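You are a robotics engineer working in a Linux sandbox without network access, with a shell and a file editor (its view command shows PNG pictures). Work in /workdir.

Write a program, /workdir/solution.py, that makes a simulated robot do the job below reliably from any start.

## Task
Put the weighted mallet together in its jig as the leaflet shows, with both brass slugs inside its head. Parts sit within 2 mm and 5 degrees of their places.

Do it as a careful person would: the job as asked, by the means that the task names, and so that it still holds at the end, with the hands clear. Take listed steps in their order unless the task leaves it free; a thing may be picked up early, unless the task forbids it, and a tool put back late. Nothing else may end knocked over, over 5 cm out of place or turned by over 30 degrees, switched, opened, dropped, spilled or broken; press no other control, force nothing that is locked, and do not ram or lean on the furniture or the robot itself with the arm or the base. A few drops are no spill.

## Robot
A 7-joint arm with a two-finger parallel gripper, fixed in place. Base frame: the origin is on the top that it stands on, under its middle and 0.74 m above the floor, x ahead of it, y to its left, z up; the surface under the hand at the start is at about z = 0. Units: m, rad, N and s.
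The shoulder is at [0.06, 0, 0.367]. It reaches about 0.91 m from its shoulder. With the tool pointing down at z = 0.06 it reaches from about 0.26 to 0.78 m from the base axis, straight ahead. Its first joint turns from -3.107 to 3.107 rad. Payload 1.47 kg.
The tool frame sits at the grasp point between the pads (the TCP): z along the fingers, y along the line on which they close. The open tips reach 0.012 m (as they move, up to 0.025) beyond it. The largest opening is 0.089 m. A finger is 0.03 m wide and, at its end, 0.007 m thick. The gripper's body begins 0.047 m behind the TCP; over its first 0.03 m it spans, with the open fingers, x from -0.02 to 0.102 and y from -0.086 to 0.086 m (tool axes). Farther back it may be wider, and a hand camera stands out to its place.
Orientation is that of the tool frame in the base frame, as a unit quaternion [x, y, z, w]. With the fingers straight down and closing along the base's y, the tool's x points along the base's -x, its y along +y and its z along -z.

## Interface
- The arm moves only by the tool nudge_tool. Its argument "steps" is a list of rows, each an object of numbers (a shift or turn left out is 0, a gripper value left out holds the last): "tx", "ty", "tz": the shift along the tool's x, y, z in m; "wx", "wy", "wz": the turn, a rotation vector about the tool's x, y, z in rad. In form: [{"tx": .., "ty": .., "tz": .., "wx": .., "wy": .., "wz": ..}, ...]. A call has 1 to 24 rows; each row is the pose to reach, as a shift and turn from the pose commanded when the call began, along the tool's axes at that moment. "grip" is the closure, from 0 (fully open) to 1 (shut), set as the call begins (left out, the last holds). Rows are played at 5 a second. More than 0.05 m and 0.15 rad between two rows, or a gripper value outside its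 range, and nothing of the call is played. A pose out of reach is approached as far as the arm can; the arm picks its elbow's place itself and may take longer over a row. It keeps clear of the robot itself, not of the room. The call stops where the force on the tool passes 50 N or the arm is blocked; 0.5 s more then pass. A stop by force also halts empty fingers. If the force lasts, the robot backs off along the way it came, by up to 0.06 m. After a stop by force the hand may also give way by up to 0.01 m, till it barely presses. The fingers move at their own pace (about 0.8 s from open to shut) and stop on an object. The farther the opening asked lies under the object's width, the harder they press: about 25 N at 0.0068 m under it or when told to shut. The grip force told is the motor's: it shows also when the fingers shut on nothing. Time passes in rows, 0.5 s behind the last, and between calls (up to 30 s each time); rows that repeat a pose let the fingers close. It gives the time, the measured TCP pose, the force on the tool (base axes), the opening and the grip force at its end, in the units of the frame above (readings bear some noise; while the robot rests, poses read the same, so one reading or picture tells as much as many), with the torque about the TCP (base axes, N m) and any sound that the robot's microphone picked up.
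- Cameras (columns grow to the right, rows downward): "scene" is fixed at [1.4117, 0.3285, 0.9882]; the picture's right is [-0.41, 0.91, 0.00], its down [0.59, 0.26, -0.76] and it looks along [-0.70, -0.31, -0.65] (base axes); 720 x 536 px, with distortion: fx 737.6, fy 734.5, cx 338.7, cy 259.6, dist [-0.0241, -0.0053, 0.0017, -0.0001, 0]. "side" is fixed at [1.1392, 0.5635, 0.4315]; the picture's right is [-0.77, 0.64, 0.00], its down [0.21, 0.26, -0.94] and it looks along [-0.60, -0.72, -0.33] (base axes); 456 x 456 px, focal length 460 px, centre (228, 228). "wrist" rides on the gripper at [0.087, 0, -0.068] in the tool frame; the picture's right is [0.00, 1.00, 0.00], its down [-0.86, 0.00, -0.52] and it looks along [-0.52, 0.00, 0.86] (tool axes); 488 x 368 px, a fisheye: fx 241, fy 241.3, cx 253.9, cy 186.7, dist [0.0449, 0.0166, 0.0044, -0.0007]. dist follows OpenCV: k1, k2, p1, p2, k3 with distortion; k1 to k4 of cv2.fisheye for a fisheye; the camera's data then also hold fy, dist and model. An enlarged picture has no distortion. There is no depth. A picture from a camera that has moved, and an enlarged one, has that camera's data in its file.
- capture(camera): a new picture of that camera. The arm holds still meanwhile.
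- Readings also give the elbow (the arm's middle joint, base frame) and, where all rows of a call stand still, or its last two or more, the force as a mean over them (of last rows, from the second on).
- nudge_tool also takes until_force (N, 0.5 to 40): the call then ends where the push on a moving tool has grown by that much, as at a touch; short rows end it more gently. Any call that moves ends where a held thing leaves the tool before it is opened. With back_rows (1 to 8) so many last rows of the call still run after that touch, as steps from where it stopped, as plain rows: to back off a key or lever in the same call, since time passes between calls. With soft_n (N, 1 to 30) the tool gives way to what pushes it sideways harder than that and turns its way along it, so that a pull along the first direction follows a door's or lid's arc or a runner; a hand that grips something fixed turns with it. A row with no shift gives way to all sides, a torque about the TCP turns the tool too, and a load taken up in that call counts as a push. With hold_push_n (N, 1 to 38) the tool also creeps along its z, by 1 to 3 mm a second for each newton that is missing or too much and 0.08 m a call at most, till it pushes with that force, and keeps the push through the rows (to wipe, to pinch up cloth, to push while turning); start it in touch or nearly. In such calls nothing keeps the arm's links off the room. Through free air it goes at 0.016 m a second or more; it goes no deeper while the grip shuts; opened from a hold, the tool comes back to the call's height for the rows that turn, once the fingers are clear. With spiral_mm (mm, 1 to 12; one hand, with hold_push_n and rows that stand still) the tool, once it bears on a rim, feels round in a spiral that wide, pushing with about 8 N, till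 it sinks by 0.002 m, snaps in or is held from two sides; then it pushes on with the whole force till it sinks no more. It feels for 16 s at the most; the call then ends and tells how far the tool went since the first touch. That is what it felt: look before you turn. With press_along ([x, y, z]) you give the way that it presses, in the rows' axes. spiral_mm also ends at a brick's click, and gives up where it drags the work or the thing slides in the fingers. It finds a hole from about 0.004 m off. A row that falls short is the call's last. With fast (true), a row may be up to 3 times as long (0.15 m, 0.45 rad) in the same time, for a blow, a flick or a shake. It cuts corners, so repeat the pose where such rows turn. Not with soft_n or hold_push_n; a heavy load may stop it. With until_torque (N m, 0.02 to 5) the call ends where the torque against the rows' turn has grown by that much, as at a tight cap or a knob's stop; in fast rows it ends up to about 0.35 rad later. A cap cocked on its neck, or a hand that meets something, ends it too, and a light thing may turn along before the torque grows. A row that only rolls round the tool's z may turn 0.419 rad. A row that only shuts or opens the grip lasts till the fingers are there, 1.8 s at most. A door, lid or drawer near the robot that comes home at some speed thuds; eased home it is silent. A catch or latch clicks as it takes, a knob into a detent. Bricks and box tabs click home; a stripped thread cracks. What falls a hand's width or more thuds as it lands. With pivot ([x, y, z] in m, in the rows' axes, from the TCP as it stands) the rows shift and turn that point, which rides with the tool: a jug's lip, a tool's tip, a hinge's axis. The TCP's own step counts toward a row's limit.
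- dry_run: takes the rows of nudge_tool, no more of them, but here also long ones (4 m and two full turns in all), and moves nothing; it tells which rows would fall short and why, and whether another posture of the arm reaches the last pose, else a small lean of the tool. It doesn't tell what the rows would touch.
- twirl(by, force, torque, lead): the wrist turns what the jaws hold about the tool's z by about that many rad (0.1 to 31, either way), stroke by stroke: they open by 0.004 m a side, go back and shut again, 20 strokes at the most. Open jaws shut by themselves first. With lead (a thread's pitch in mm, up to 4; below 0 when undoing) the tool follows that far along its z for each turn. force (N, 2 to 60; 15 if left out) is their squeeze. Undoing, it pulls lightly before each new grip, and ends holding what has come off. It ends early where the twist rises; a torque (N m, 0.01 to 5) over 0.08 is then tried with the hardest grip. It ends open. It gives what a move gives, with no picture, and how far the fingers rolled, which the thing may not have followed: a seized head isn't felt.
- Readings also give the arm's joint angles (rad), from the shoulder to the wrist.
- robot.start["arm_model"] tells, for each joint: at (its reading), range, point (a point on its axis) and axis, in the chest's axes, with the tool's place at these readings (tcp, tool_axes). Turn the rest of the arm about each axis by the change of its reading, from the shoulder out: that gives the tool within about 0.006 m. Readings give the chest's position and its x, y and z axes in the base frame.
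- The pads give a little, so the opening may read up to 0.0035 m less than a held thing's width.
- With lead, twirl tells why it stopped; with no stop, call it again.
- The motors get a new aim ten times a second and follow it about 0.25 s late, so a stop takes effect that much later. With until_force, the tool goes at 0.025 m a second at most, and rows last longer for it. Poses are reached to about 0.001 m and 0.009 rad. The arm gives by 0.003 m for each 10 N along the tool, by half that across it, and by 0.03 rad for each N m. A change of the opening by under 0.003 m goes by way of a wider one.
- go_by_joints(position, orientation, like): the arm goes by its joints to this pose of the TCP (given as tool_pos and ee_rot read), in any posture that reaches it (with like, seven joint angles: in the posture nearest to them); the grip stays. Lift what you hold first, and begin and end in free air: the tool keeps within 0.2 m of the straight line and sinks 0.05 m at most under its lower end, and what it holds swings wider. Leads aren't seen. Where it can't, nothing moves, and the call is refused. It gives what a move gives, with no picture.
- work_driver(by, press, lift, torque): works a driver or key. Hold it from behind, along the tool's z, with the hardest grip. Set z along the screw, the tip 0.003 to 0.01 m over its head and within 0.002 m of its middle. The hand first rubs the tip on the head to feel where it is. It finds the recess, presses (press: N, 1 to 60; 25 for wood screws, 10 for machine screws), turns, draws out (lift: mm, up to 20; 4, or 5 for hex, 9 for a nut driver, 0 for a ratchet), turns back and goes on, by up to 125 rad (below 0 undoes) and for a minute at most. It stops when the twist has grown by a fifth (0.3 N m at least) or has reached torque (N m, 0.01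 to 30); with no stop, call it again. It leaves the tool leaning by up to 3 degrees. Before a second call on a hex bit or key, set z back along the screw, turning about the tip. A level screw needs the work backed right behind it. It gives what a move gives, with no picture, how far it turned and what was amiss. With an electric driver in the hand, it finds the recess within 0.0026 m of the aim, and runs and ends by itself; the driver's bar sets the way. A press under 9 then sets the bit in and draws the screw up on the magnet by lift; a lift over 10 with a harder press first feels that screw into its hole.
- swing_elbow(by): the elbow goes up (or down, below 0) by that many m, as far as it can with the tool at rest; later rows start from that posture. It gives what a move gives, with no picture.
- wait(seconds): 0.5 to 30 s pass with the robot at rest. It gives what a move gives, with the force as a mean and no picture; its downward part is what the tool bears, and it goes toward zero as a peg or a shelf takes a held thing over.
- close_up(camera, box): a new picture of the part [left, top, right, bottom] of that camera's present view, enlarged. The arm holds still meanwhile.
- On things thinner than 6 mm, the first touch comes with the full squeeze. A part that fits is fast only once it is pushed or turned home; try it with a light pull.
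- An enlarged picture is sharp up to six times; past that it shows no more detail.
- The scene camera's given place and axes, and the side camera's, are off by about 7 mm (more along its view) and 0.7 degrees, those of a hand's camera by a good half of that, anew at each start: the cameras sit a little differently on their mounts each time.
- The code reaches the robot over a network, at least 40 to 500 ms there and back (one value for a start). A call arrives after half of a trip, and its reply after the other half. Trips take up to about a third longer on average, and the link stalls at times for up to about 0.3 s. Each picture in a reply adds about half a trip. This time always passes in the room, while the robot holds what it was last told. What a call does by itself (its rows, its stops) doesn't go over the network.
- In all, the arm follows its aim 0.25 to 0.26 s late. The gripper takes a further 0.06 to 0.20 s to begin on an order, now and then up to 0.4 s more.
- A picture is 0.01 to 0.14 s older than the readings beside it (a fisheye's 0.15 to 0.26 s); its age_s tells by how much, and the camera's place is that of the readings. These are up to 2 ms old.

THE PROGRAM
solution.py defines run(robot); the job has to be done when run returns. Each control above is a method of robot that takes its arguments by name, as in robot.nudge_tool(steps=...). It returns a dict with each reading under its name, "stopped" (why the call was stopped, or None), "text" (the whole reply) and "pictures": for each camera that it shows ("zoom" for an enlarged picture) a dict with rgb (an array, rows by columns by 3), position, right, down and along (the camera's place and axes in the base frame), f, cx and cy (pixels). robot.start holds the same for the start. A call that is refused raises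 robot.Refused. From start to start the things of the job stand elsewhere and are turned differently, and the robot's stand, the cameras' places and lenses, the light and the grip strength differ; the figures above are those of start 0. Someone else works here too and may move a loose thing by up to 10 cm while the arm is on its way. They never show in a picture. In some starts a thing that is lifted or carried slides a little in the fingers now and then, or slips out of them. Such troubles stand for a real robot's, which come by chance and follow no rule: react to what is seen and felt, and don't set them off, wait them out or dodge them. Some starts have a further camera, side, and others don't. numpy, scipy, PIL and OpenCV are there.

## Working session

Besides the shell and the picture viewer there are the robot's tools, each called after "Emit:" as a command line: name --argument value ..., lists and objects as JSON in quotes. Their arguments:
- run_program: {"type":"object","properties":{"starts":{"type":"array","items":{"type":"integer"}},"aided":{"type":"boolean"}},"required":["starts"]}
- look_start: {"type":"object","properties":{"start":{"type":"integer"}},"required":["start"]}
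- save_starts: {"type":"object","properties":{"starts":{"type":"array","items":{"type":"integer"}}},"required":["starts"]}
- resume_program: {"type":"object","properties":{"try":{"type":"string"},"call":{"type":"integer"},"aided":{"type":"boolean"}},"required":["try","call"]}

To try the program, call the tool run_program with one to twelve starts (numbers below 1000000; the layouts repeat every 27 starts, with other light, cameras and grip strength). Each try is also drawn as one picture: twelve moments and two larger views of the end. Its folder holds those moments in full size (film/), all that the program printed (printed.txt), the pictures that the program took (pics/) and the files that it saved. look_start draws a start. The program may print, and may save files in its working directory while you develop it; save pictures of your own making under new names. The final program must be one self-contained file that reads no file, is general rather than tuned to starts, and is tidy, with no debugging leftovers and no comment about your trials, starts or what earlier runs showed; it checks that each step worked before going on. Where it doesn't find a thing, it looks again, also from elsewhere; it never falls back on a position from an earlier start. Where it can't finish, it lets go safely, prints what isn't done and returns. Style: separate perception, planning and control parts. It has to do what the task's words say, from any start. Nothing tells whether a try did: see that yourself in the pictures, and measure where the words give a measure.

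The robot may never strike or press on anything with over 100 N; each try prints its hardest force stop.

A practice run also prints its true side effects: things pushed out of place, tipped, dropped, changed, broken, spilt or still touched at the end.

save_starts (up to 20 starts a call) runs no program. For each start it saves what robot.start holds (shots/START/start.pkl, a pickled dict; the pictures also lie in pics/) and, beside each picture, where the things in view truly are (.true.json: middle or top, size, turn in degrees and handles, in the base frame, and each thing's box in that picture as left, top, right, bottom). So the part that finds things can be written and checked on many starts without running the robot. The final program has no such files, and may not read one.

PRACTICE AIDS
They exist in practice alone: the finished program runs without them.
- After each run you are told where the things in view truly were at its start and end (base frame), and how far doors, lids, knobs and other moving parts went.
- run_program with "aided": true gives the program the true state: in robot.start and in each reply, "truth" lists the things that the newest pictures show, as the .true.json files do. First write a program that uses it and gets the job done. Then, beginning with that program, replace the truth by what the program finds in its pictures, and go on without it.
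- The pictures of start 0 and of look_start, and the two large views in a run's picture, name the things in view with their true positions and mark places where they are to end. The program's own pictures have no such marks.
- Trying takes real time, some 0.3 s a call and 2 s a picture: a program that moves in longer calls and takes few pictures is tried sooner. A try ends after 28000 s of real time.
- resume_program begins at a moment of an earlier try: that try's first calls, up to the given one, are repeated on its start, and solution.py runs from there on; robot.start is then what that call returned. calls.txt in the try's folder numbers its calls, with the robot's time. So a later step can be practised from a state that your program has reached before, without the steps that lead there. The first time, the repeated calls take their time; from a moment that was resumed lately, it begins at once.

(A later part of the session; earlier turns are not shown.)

```bash
cd /workdir && ls && wc -l src/*.py && cat src/a_geometry.py src/b_models.py
```

```text
all_src.py
build.sh
colors.py
debug.py
dev.py
ed.py
exp_head.py
exphead.py
geo.py
lay.py
measure.py
mont.py
pics
relog.py
runs
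shots
show.sh
solution.py
src
start0
t_dbg.py
t_find.py
t_h.py
t_misc.py
t_plan.py
t_slug.py
v
   163 src/a_geometry.py
   243 src/b_models.py
   270 src/c_vision.py
   368 src/d_finding.py
   259 src/e_eyes.py
   167 src/f_kinematics.py
   313 src/g_planning.py
   289 src/h_control.py
   259 src/i_job.py
  2331 total
"""Puts the weighted mallet together in its jig, in the order of the leaflet:
lower cheek, four dowels, two cores, two brass slugs, handle, upper cheek.

The file has five parts: geometry and the models of the things, perception,
planning, control, and the job that joins them. Poses are 4 x 4 matrices in the
base frame; units are m, rad and N.
"""
import copy
import functools
import itertools
from contextlib import suppress
from dataclasses import dataclass, field, replace

import cv2
import numpy as np
from scipy import ndimage
from scipy.optimize import least_squares
from scipy.sparse.csgraph import dijkstra
from scipy.spatial.transform import Rotation

# =============================================================================
# Geometry
# =============================================================================

X, Y, Z = np.eye(3)
DEG = np.pi / 180


class Trouble(Exception):
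    """A step did not work out."""


def unit(v):
    v = np.asarray(v, float)
    return v / np.maximum(np.linalg.norm(v, axis=-1, keepdims=True), 1e-12)


def turn(vector):
    """The rotation matrix of a rotation vector."""
    return Rotation.from_rotvec(vector).as_matrix()


def turn_of(matrix):
    """The rotation vector of a rotation matrix."""
    return Rotation.from_matrix(matrix).as_rotvec()


def swing_between(a, b):
    """The least rotation that takes one direction to another."""
    axis = np.cross(a, b)
    return turn(unit(axis) * np.arctan2(np.linalg.norm(axis), a @ b))


def pose_of(position=(0, 0, 0), rotation=np.eye(3)):
    pose = np.eye(4)
    pose[:3, :3], pose[:3, 3] = rotation, position
    return pose


def flat_pose(x, y, z, yaw=0.0):
    return pose_of((x, y, z), turn(Z * yaw))


def inverse(pose):
    return pose_of(-pose[:3, :3].T @ pose[:3, 3], pose[:3, :3].T)


def moved(pose, points):
    return np.asarray(points) @ pose[:3, :3].T + pose[:3, 3]


def shifted(pose, by):
    return pose_of(pose[:3, 3] + by, pose[:3, :3])


def nudged(pose, twist):
    """The pose shifted and turned about its own origin, along the outer axes."""
    return pose_of(pose[:3, 3] + twist[:3], turn(twist[3:]) @ pose[:3, :3])


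def scattered(poses, twists, axes=np.eye(3)):
    """Each of many poses nudged by its own twist, along the given axes."""
    result = poses.copy()
    result[:, :3, 3] += twists[:, :3] @ axes.T
    result[:, :3, :3] = turn(twists[:, 3:] @ axes.T) @ poses[:, :3, :3]
    return result


def twist_to(start, end):
    """The twist that nudges start to end."""
    return np.r_[end[:3, 3] - start[:3, 3], turn_of(end[:3, :3] @ start[:3, :3].T)]


def gap(a, b):
    """Distance and angle between two poses."""
    twist = twist_to(a, b)
    return np.linalg.norm(twist[:3]), np.linalg.norm(twist[3:])


def yaw_of(pose):
    return np.arctan2(pose[1, 0], pose[0, 0])


def upmost_axis(pose):
    """That one of a pose's own axes, or their opposites, which points most nearly up."""
    nearest = np.abs(pose[2, :3]).argmax()
    return np.eye(3)[nearest] * np.sign(pose[2, nearest])


def grid(*ranges):
    """All combinations of the given values, one to a row."""
    return np.array(list(itertools.product(*ranges)), float)


@dataclass
class Box:
    """A box; with a rounding, the space within that distance of it."""
    pose: np.ndarray
    half: np.ndarray
    rounding: float = 0.0

    @staticmethod
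    def between(low, high, rounding=0.0):
        low, high = np.array(low, float), np.array(high, float)
        return Box(pose_of((low + high) / 2), np.abs(high - low) / 2, rounding)

    def at(self, pose):
        return Box(pose @ self.pose, self.half, self.rounding)

    def grown(self, by):
        return Box(self.pose, self.half, self.rounding + by)

    def widened(self, by):
        """Grown on its level only."""
        return Box(self.pose, self.half + by * (1 - np.abs(self.pose[2, :3])), self.rounding)

    def corners(self):
        return moved(self.pose, grid(*[(-1, 1)] * 3) * (self.half + self.rounding))

    def distance(self, points):
        """Signed distance of the points from the box."""
        over = np.abs((points - self.pose[:3, 3]) @ self.pose[:3, :3]) - self.half
        outside = np.maximum(over, 0)
        return (np.sqrt(np.einsum('...i,...i', outside, outside)) - self.rounding
                + np.minimum(np.maximum(np.maximum(over[..., 0], over[..., 1]), over[..., 2]), 0))


def hidden(eye, points, boxes):
    """Which points lie behind one of the boxes, seen from the eye."""
    result = np.zeros(len(points), bool)
    if not len(boxes):
        return result
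    poses, halves = np.array([box.pose for box in boxes]), np.array([box.half + box.rounding for box in boxes])
    distances = np.linalg.norm(points - eye, axis=1)
    rays, middles = (points - eye) / distances[:, None], poses[:, :3, 3] - eye
    aside = np.sum(middles ** 2, axis=1) - np.maximum(rays @ middles.T, 0) ** 2
    ray, box = np.nonzero(aside < np.sum(halves ** 2, axis=1))
    middle = np.einsum('bi,bij->bj', middles, poses[:, :3, :3])[box]
    way = np.einsum('ni,nij->nj', rays[ray], poses[box, :3, :3]) + 1e-12
    a, b = (middle - halves[box]) / way, (middle + halves[box]) / way
    enter, leave = np.minimum(a, b).max(1), np.maximum(a, b).min(1)
    result[ray[(enter < leave) & (enter > 0) & (enter < distances[ray] - 0.002)]] = True
    return result
# =============================================================================
# Models of the things
# =============================================================================

HALF_TURNS = [np.eye(3)] + [turn(axis * np.pi) for axis in (X, Y, Z)]
ROD_TURNS = [flip @ turn(Z * angle) for flip in HALF_TURNS[:2] for angle in np.arange(24) * 15 * DEG]
COUNTERSINK = 0.001


def circle(radius, level, count=24):
    angles = np.arange(count) * 2 * np.pi / count
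    return np.column_stack([radius * np.cos(angles), radius * np.sin(angles), np.full(count, level)])


def block(low, high):
    return Box.between(low, high).corners()


def rod(radius, length, bevel):
    return np.vstack([circle(r, side * z) for side in (-1, 1)
                      for r, z in ((radius, length / 2 - bevel), (radius - bevel, length / 2))])


def bar(stations, height=0.024, bevel=0.0015):
    """A piece with bevelled edges whose half widths are given at stations along x."""
    ends = {stations[0][0]: bevel, stations[-1][0]: -bevel}
    return [point for x, half in stations for a in (-1, 1) for b in (-1, 1)
            for point in ((x, a * half, b * (height / 2 - bevel)),
                          (x + ends.get(x, 0), a * (half - bevel), b * height / 2))]


def post(x, y, radius, low, high):
    """A box that is rounded into an upright rod."""
    return Box.between((x, y, low + radius / 2), (x, y, high - radius / 2), radius)


class Shape:
    """A thing made of convex pieces, with round holes through it along its z.

    turns are the rotations that leave it looking the same; lies are the ways, other than
    upright, in which it can come to rest; waist is its size where it is gripped; haze is
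    how unsharp its outline looks.
    """

    def __init__(self, name, colour, pieces, holes=(), boxes=None, turns=(np.eye(3),), lies=(), waist=None,
                 haze=0.0001):
        self.name, self.colour, self.haze = name, colour, haze
        self.turns = [pose_of(rotation=rotation) for rotation in turns]
        self.rests = [np.eye(3)] + [turn(axis * np.pi / 2) for axis in lies]
        self.is_round = len(turns) > 4
        groups = [np.asarray(piece, float) for piece in pieces]
        low, high = np.vstack(groups).min(0), np.vstack(groups).max(0)
        self.size = high - low
        self.waist = self.size if waist is None else np.array(waist)
        self.boxes = boxes or [Box.between(group.min(0), group.max(0)) for group in groups]
        inside = np.vstack([moved(box.pose, grid(*[np.linspace(-0.6, 0.6, 5)] * 2, (0.3, 0.8)) * (box.half + box.rounding))
                            for box in self.boxes])
        sides = []
        for x, y, radius in holes:
            inside = inside[np.hypot(inside[:, 0] - x, inside[:, 1] - y) > radius + 0.004]
            for side, level in ((1, high[2] - COUNTERSINK), (-1, low[2] + COUNTERSINK)):
                groups.append(circle(radius, level)[::side] + (x, y, 0))
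                sides.append(side)
        self.corners, self.inside = np.vstack(groups), inside
        indices = np.split(np.arange(len(self.corners)), np.cumsum([len(group) for group in groups])[:-1])
        self.pieces = indices[:len(pieces)]
        self.rims = list(zip(indices[len(pieces):], sides))

    def boxes_at(self, pose):
        return [box.at(pose) for box in self.boxes]

    def extent(self, axis):
        """The size where it is gripped, along one of its own axes."""
        return abs(self.waist @ axis)

    def rest_of(self, pose):
        """The way of resting that is nearest to this pose."""
        return max(self.rests, key=lambda rest: abs(rest[2] @ pose[2, :3]))

    def lowest(self, pose):
        return moved(pose, self.corners)[:, 2].min()

    def nearest_turn(self, pose, wanted):
        """The pose among those that look like this one which is turned least from the wanted one."""
        if self.is_round:
            axis = pose[:3, 2] * (1 if pose[:3, 2] @ wanted[:3, 2] >= 0 else -1)
            return pose_of(pose[:3, 3], swing_between(wanted[:3, 2], axis) @ wanted[:3, :3])
        return min((pose @ same for same in self.turns), key=lambda option: gap(option, wanted)[1])


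# The jig's frame lies on the bench under the middle of the head, with x along the handle.
JIG_TOP = 0.012
HOLE_X, HOLE_Y = 0.0185, 0.0385
NECK_TO_MIDDLE = 0.1023
RACK_SLOTS = [pose_of((x, 0, 0.022)) for x in (-0.063, -0.021, 0.021, 0.063)]


def _stops():
    profile = [(0, 0.0117), (0.0097, 0.0117), (0.0097, 0.0201), (0.002, 0.0201), (0, 0.0175)]
    for a, b in grid((-1, 1), (-1, 1)):
        yield [(a * (0.0287 + u), b * y, z) for u, z in profile for y in (0.0452, 0.0729)]
        yield [(a * x, b * (0.0632 + u), z) for u, z in profile for x in (0.0127, 0.0287)]


STOPS = Shape('jig', 'blue', [*_stops(), block((0.2253, -0.029, JIG_TOP), (0.2493, 0.029, 0.029))])
JIG_PLATE = Shape('jig plate', 'grey', [block((-0.0545, -0.0845, 0), (0.2645, 0.0845, JIG_TOP))])
RACK = Shape('rack', 'grey', [block((-0.085, -0.022, -0.011), (0.085, 0.022, 0.011))], turns=HALF_TURNS[::3])
CHEEK = Shape('cheek', 'walnut', [block((-0.028, -0.0625, -0.008), (0.028, 0.0625, 0.008))],
              [(a * HOLE_X, b * HOLE_Y, 0.0053) for a in (-1, 1) for b in (-1, 1)], turns=HALF_TURNS, lies=[Y])
CORE = Shape('core', 'red', [block((-0.028, -0.024, -0.012), (0.028, 0.024, 0.012))],
             [(-HOLE_X, 0, 0.0053), (HOLE_X, 0, 0.0053), (0, 0, 0.0094)], turns=HALF_TURNS, lies=[X, Y])
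DOWEL = Shape('dowel', 'maple', [rod(0.005, 0.056, 0.0013)], boxes=[post(0, 0, 0.005, -0.027, 0.027)],
              turns=ROD_TURNS, lies=[Y])
SLUG = Shape('slug', 'brass', [rod(0.009, 0.023, 0.001)], boxes=[post(0, 0, 0.009, -0.009, 0.009)],
             turns=ROD_TURNS, lies=[Y], haze=0.00025)
HANDLE = Shape('handle', 'maple',
               [bar([(-0.1435, 0.016), (-0.1405, 0.019), (-0.132, 0.019)]),
                bar([(-0.134, 0.0139), (-0.0707, 0.0139)]),
                bar([(-0.0727, 0.019), (-0.0618, 0.019), (-0.0273, 0.0134)]),
                bar([(-0.0293, 0.0134), (0.05, 0.0139)]),
                bar([(0.048, 0.0139), (0.1234, 0.0174), (0.1385, 0.016), (0.1435, 0.011)])],
               turns=HALF_TURNS[:2], lies=[X], waist=(0.287, 0.0274, 0.024))
PART_COUNTS = {CHEEK: 2, DOWEL: 4, CORE: 2, SLUG: 2, HANDLE: 1}

# The leaflet is a board that leans back on a foot, facing its frame's -y.
BOARD_POSE = pose_of((0, -0.0945, 0.001), turn(X * 60 * DEG))
BOARD = Box.between((-0.21, 0, -0.002), (0.21, 0.304, 0.002)).at(BOARD_POSE)
LEAFLET = Shape('leaflet', 'grey', [BOARD.corners()],
                boxes=[BOARD, Box.between((-0.21, -0.0965, 0), (0.21, 0.0965, 0.004)),
                       Box.between((-0.17, 0, 0), (0.17, 0.09, 0.16))])
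LEAFLET_TOP = BOARD.corners()[:, 2].max()
WALL = Box.between((-2, 0, -0.1), (2, 0.3, 2))

# The robot's own stand: plate, pedestal, pole and the column of the arm.
SHOULDER = np.array([0.06, 0, 0.367])
FARTHEST = 0.93     # nothing beyond this distance from the shoulder belongs to the job
STAND = [Box.between((-0.135, -0.135, 0.065), (0.135, 0.21, 0.1)),
         Box.between((-0.075, -0.075, 0), (0.075, 0.075, 0.02), 0.035),
         post(-0.1, 0.17, 0.045, 0.1, 0.13), post(-0.1, 0.17, 0.03, 0.1, 1.5),
         post(0.06, 0, 0.063, 0.1, 0.42)]

# The hand, in the tool's frame.
CAMERA_MOUNT = pose_of((0.0866, 0, -0.0673), np.column_stack([Y, unit((-0.8557, 0, -0.5175)),
                                                              unit((-0.5175, 0, 0.8557))]))
FULL_OPENING = 0.089
PAD_HALF_WIDTH, PAD_LENGTH, PAD_THICKNESS = 0.015, 0.037, 0.007


def tip_reach(opening):
    """How far the finger tips reach beyond the TCP; they swing on links 55 mm long."""
    return np.sqrt(0.055 ** 2 - (opening / 2 - 0.009) ** 2) - 0.03


def hand_blinds(opening):
    """Boxes round what the hand hides from its own camera."""
    half, tip = opening / 2, tip_reach(opening)
    boxes = [Box.between((-0.025, -0.09, -0.15), (0.021, 0.09, -0.046))]
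    for side in (-1, 1):
        boxes += [Box.between((-0.016, side * (half - 0.0006), -0.05), (0.016, side * (half + 0.008), tip + 0.001)),
                  Box.between((-0.01, side * half, -0.05), (0.01, side * (half + 0.015), tip - 0.008)),
                  Box.between((-0.015, side * half * 0.6, -0.05), (0.015, side * (half + 0.035), tip - 0.04))]
    return boxes


@dataclass(eq=False)
class Thing:
    shape: Shape
    pose: np.ndarray
    doubt: float = 0.0      # how far off the pose may be

    @property
    def position(self):
        return self.pose[:3, 3]

    def boxes(self):
        return self.shape.boxes_at(self.pose)


@dataclass
class Berth:
    """A place of a part, and how far the part has to rise straight up to be free of it."""
    pose: np.ndarray
    rise: float = 0.008


class World:
    """Where everything is, as far as is known."""

    def __init__(self):
        self.jig = self.leaflet = self.wall = None
        self.backdrop_doubt = 0.05
        self.cruise_level = LEAFLET_TOP + 0.02      # the hand and what it carries travel above this
        self.rack = None
        self.loose = []
        self.built = []
        self.gone = []          # parts that are no longer where they were seen
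        self.fallen = None      # a part that has left the hand and may lie anyhow, as it was last known

    def fixtures(self):
        return STOPS.boxes_at(self.jig) + JIG_PLATE.boxes_at(self.jig) if self.jig is not None else []

    def backdrop(self):
        boxes = LEAFLET.boxes_at(self.leaflet) if self.leaflet is not None else []
        return boxes + ([WALL.at(self.wall)] if self.wall is not None else [])

    def things(self, but=()):
        return [thing for thing in self.loose + self.built + [self.rack] if thing and thing not in but]

    def blinds(self, but=()):
        """What may hide something from a camera."""
        return self.backdrop() + self.fixtures() + [box for thing in self.things(but) for box in thing.boxes()]

    def loose_of(self, shape):
        return [thing for thing in self.loose if thing.shape is shape]

    def missing(self, shape):
        return PART_COUNTS[shape] - sum(thing.shape is shape for thing in self.loose + self.built)

    def floor_under(self, point):
        """The level of the bench, or of the jig's plate, at this point."""
        on_jig = self.jig is not None and JIG_PLATE.boxes_at(self.jig)[0].distance(np.r_[point[:2], 0.005]) < 0
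        return JIG_TOP if on_jig else 0.0

    def is_racked(self, thing):
        return (thing.shape is DOWEL and self.rack is not None and abs(thing.pose[2, 2]) > 0.9
                and self.rack.boxes()[0].distance(thing.position) < 0.018)

    def companions(self, thing):
        """The thing and those that move with it."""
        racked = [other for other in self.loose if self.is_racked(other)]
        return racked + [self.rack] if self.rack and thing in racked + [self.rack] else [thing]

    def forget(self, thing):
        """Strikes out a thing that is not where it was thought to be."""
        gone = self.companions(thing)
        self.gone += [other for other in self.loose if other in gone]
        self.loose = [other for other in self.loose if other not in gone]
        self.rack = None if self.rack in gone else self.rack

    def is_workplace(self, point):
        """Whether a part of the job may lie at this point."""
        return (np.linalg.norm(point[:2] - SHOULDER[:2]) < FARTHEST and np.linalg.norm(point - self.jig[:3, 3]) < 0.9
                and (self.wall is None or moved(inverse(self.wall), point)[1] < 0))
```

```bash
cd /workdir && cat src/c_vision.py
```

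```text
# =============================================================================
# Perception: pictures, and fitting the outline of a model to them
# =============================================================================

# Colours as log(R/G) and log(B/G), taken relative to the green of the bench.
COLOURS = {'bench': (0.0, 0.0), 'grey': (0.10, 0.06), 'maple': (0.21, -0.18), 'brass': (0.25, -0.52),
           'walnut': (0.35, -0.11), 'red': (0.68, -0.16), 'blue': (-0.33, 0.36)}


def chroma(rgb):
    log = np.log(np.asarray(rgb, np.float32) + 4)
    return np.stack([log[..., 0] - log[..., 1], log[..., 2] - log[..., 1]], -1)


def tint_distance(tint, colour):
    """How far the tints are from a colour; one that is only deeper than the colour counts as near."""
    own = np.array(COLOURS[colour], np.float32)
    if colour in ('red', 'blue', 'brass'):
        tint = tint / np.maximum(tint @ own / (own @ own), 1)[..., None]
    return np.hypot(tint[..., 0] - own[0], tint[..., 1] - own[1])


def likeness(tint, colour):
    """From 0 to 1: how much nearer these tints are to one colour than to the others."""
    own = tint_distance(tint, colour)
    other = np.minimum.reduce([tint_distance(tint, name) for name in COLOURS if name != colour])
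    return np.clip(0.5 + (other - own) / (other + own + 1e-6), 0, 1)


class View:
    """A picture with its camera."""

    def __init__(self, picture, correction=np.eye(4), blinds=(), doubt=0.025):
        self.doubt = doubt      # how far off a place on the bench may be seen
        self.rgb = np.asarray(picture['rgb'], np.float32)
        self.height, self.width = self.rgb.shape[:2]
        axes = np.column_stack([picture['right'], picture['down'], picture['along']])
        self.given_pose = pose_of(picture['position'], Rotation.from_matrix(axes).as_matrix())
        self.pose = correction @ self.given_pose
        self.focal = np.array([picture['f'], picture.get('fy', picture['f'])], float)
        self.centre = np.array([picture['cx'], picture['cy']], float)
        self.model, self.dist = picture.get('model'), np.array(picture.get('dist', ()), float)
        self.blinds = list(blinds)
        self.smooth = cv2.GaussianBlur(self.rgb, (0, 0), 0.7)
        self.camera, self.is_enlarged, self.tint = None, False, None
        self._masks = {}

    @property
    def eye(self):
        return self.pose[:3, 3]

    def bench_tint(self):
        """The tint of the bench: the commonest one near that of the greenest pixels."""
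        tint = chroma(self.smooth[::3, ::3]).reshape(-1, 2)
        tint = tint[(self.smooth[::3, ::3, 1].ravel() > 45) & (np.abs(tint).max(1) < 0.3)]
        green = -(2 * tint[:, 0] + tint[:, 1])
        middle = np.median(tint[green >= np.percentile(green, 85)], 0)
        for _ in range(6):
            middle = np.median(tint[np.linalg.norm(tint - middle, axis=1) < 0.06], 0)
        return middle

    def balance(self, bench_tint):
        self.tint = chroma(self.smooth) - bench_tint

    def mask(self, colour):
        """For each pixel, from 0 to 1, how much it looks like the colour."""
        if colour not in self._masks:
            light = self.smooth.mean(2)
            if colour == 'paper':
                bench = np.median(light[self.mask('bench') > 0.7])
                mask = (tint_distance(self.tint, 'grey') < 0.11) * np.clip(2.5 * (light / bench - 1.15), 0, 1)
            elif colour == 'yellowish':
                mask = np.minimum(self.mask('brass') + self.mask('maple'), 1)
            else:
                mask = likeness(self.tint, colour) * (light > 14)
            self._masks[colour] = mask.astype(np.float32)
        return self._masks[colour]

    def pixels(self, local):
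        """Pixels of points that are given in the camera's frame."""
        if self.model == 'fisheye':
            radius = np.maximum(np.hypot(local[:, 0], local[:, 1]), 1e-9)
            angle = np.arctan2(radius, local[:, 2])
            bent = angle * np.polyval(np.r_[self.dist[::-1], 1], np.minimum(angle, 1.5) ** 2)
            plane = local[:, :2] * (bent / radius)[:, None]
        else:
            plane = local[:, :2] / np.maximum(local[:, 2:], 1e-4)
            if len(self.dist):
                k1, k2, p1, p2, k3 = self.dist
                x, y = plane.T
                r2 = np.minimum(x * x + y * y, 1.5)
                radial = 1 + r2 * (k1 + r2 * (k2 + r2 * k3))
                plane = np.column_stack([x * radial + 2 * p1 * x * y + p2 * (r2 + 2 * x * x),
                                         y * radial + p1 * (r2 + 2 * y * y) + 2 * p2 * x * y])
        return plane * self.focal + self.centre

    def project(self, points):
        return self.pixels(moved(inverse(self.pose), np.atleast_2d(points)))

    def rays(self, pixels):
        plane = ((np.atleast_2d(pixels) - self.centre) / self.focal).reshape(-1, 1, 2).astype(float)
        if self.model == 'fisheye':
            plane = cv2.fisheye.undistortPoints(plane, np.eye(3), self.dist)
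        elif len(self.dist):
            plane = cv2.undistortPoints(plane, np.eye(3), self.dist)
        return unit(np.c_[plane.reshape(-1, 2), np.ones(len(plane))]) @ self.pose[:3, :3].T

    def on_level(self, pixels, height):
        """Where the pixels' rays meet a level plane."""
        rays = self.rays(pixels)
        return self.eye + rays * ((height - self.eye[2]) / np.minimum(rays[:, 2], -1e-3))[:, None]

    def shows(self, points, blinds=(), border=2, bare=False):
        """Which points are in the picture and, unless bare, behind neither the robot nor the blinds."""
        points = np.atleast_2d(points)
        u, v = self.project(points).T
        seen = (u > border) & (v > border) & (u < self.width - 1 - border) & (v < self.height - 1 - border)
        seen &= unit(points - self.eye) @ self.pose[:3, 2] > 0.45
        if seen.any() and not bare:
            seen[seen] = ~hidden(self.eye, points[seen], self.blinds + list(blinds))
        return seen

    @staticmethod
    def sample(image, pixels):
        """The image's values at a two-dimensional array of pixels."""
        pixels = pixels.astype(np.float32)
        return cv2.remap(image, pixels[..., 0], pixels[..., 1], cv2.INTER_LINEAR, borderMode=cv2.BORDER_REPLICATE)

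    def looks(self, points, colour):
        """From 0 to 1, how much the picture has the colour at each point."""
        u, v = np.round(self.project(points)).astype(int).T
        return self.mask(colour)[np.clip(v, 0, self.height - 1), np.clip(u, 0, self.width - 1)]

    def silhouette(self, pieces):
        """The pixels that convex pieces cover, each given by its corners."""
        image = np.zeros((self.height, self.width), np.uint8)
        for corners in pieces:
            hull = cv2.convexHull(np.clip(self.project(corners), -3000, 3000).astype(np.float32))
            cv2.fillConvexPoly(image, np.round(hull * 8).astype(np.int32), 1, shift=3)
        return image > 0


@dataclass
class Outline:
    """Points on the edges of a model that a view should show."""
    points: np.ndarray      # in the model's frame
    pixels: np.ndarray
    normals: np.ndarray     # in the picture, pointing off the material
    is_rim: np.ndarray
    links: np.ndarray       # the two corners that each point lies between, and how far along


def _walk(ring, pixels, spacing):
    """Even steps round a closed ring of corners: rows of (corner, next corner, share of the way)."""
    following = np.roll(ring, -1)
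    lengths = np.minimum(np.linalg.norm(pixels[following] - pixels[ring], axis=1), 2000)
    ends = np.cumsum(lengths)
    count = max(int(ends[-1] / spacing), 12)
    along = (np.arange(count) + 0.5) * ends[-1] / count
    edge = np.minimum(np.searchsorted(ends, along), len(ring) - 1)
    return np.column_stack([ring[edge], following[edge], 1 - (ends[edge] - along) / np.maximum(lengths[edge], 1e-9)])


def _depth_inside(polygon, points):
    """How deep points lie in a convex polygon that runs counterclockwise."""
    edges = unit(np.roll(polygon, -1, 0) - polygon)
    offset = points[:, None] - polygon
    return (edges[:, 0] * offset[..., 1] - edges[:, 1] * offset[..., 0]).min(1)


def outline_of(shape, pose, view, blinds=(), spacing=6.0):
    to_camera = inverse(view.pose) @ pose
    corners = moved(to_camera, shape.corners)
    flat = corners[:, :2] / np.maximum(corners[:, 2:], 0.004) * view.focal[0]
    rings = [piece[cv2.convexHull(flat[piece].astype(np.float32), returnPoints=False).ravel()]
             for piece in shape.pieces]
    eye = inverse(to_camera)[:3, 3]
    rims = [rim for rim, side in shape.rims if unit(eye - shape.corners[rim].mean(0))[2] * side > 0.25]
    walks = [_walk(ring, flat, spacing) for ring in rings] + [_walk(rim, flat, spacing * 0.6) for rim in rims]
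    owner = np.concatenate([np.full(len(walk), k) for k, walk in enumerate(walks)])
    links = np.vstack(walks)
    first, second = links[:, 0].astype(int), links[:, 1].astype(int)
    depth = np.maximum(corners[:, 2], 0.004)
    links[:, 2] = links[:, 2] * depth[first] / (links[:, 2] * depth[first] + (1 - links[:, 2]) * depth[second])
    way = shape.corners[second] - shape.corners[first]
    points = shape.corners[first] + way * links[:, 2:]
    local = moved(to_camera, points)
    pixels = view.pixels(local)
    tangents = unit(view.pixels(moved(to_camera, points + 1e-4 * unit(way))) - pixels)
    normals = np.column_stack([tangents[:, 1], -tangents[:, 0]])
    is_rim = owner >= len(rings)
    keep = view.shows(moved(pose, points), blinds, border=4)
    beside = local[:, :2] / np.maximum(local[:, 2:], 0.004) * view.focal[0] + 1.5 * normals
    for k, ring in enumerate(rings):
        if len(rings) > 1 and len(ring) > 2:
            keep &= (owner == k) | is_rim | (_depth_inside(flat[ring], beside) < -1)
    return Outline(points[keep], pixels[keep], normals[keep], is_rim[keep], links[keep])


def find_edges(view, outline, colour, reach):
    """How far along its normal each outline point's edge lies, and whether there is one."""
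    side = 3
    offsets = np.arange(-reach - side - 1, reach + side + 1.5)
    pixels = outline.pixels[:, None] + offsets[:, None] * outline.normals[:, None]
    rgb = view.sample(view.smooth, pixels)
    tint = view.sample(view.tint, pixels)
    own, away = np.sqrt(likeness(tint, colour)), tint_distance(tint, colour)
    slope = np.linalg.norm(np.gradient(rgb, axis=1), axis=2)
    light = rgb.sum(2) + 20
    inner, outer, middle = slice(0, -2 * side), slice(2 * side, None), slice(side, -side)
    darker = 2.5 * (1 - light[:, outer] / light[:, inner])
    unlike = 1.6 * (away[:, outer] - away[:, inner]) / (away[:, outer] + away[:, inner] + 0.08)
    change = own[:, inner] * np.clip(np.where(outline.is_rim[:, None], darker, unlike), 0, 1)
    slope, offsets = slope[:, middle], offsets[middle]
    score = change * np.sqrt(slope) * np.exp(-0.5 * (offsets / (reach + 1)) ** 2)
    rows = np.arange(len(score))
    best = np.clip(score.argmax(1), 1, len(offsets) - 2)
    found = change[rows, best] > 0.3
    best = np.clip(best - 1 + slope[rows[:, None], best[:, None] + [-1, 0, 1]].argmax(1), 1, len(offsets) - 2)
    before, at, after = slope[rows[:, None], best[:, None] + [-1, 0, 1]].T
    fine = np.clip(0.5 * (before - after) / np.minimum(before - 2 * at + after, -1e-6), -0.5, 0.5)
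    return offsets[best] + fine, found


@dataclass
class Fit:
    pose: np.ndarray
    support: float = 0.0        # the share of the outline at which the picture has a matching edge
    count: int = 0              # the number of outline points that were in view
    information: np.ndarray = field(default_factory=lambda: np.zeros((6, 6)))


def fit_outline(shape, guess, views, spread, axes=np.eye(3), blinds=(), reach=0.006):
    """The pose at which the shape's outline lies on the edges in the views.

    spread tells how far the pose may be from the guess, as shifts along and turns about the
    given axes; reach is how far from the guessed outline the first search for edges goes.
    """
    both = np.kron(np.eye(2), axes)
    prior = both @ np.diag(1 / np.square(spread)) @ both.T
    fit = Fit(guess)
    for share in (1, 1, 0.6, 0.4, 0.25, 0.12, 0, 0):
        rows, misses, noises, count = [], [], [], 0
        for view in views:
            outline = outline_of(shape, fit.pose, view, blinds)
            count += len(outline.points)
            if not len(outline.points):
                continue
            per_metre = view.focal[0] / np.linalg.norm(fit.pose[:3, 3] - view.eye)
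            haze = max(shape.haze * per_metre, 0.6)
            window = int(np.clip(share * reach * per_metre, 1 + 2 * haze, 70))
            offsets, found = find_edges(view, outline, shape.colour, window)
            points = moved(fit.pose, outline.points[found])
            pull = np.column_stack([((view.project(points + 1e-5 * axis) - outline.pixels[found])
                                     * outline.normals[found]).sum(1) / 1e-5 for axis in np.eye(3)])
            rows.append(np.c_[pull, np.cross(points - fit.pose[:3, 3], pull)])
            misses.append(offsets[found])
            noises.append(np.tile([haze, max(0.3 * window, 1.3 * haze), haze * np.sqrt(max(found.sum() / 25, 1))],
                                  (found.sum(), 1)))
        if sum(map(len, misses)) < 6:
            return Fit(guess, 0.0, count)
        rows, misses, (hazes, scales, sizes) = np.vstack(rows), np.concatenate(misses), np.vstack(noises).T
        step, weights = np.zeros(6), 1 / (1 + (misses / scales / 3) ** 2)
        for _ in range(5):
            weighted = rows.T * weights / sizes ** 2
            step = np.linalg.solve(weighted @ rows + prior, weighted @ misses - prior @ twist_to(guess, fit.pose))
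            weights = 1 / (1 + ((misses - rows @ step) / scales) ** 2) ** 1.5
        support = np.sum(np.abs(misses - rows @ step) < 2.5 * hazes) / count
        fit = Fit(nudged(fit.pose, step), support, count, weighted @ rows)
    return fit
```

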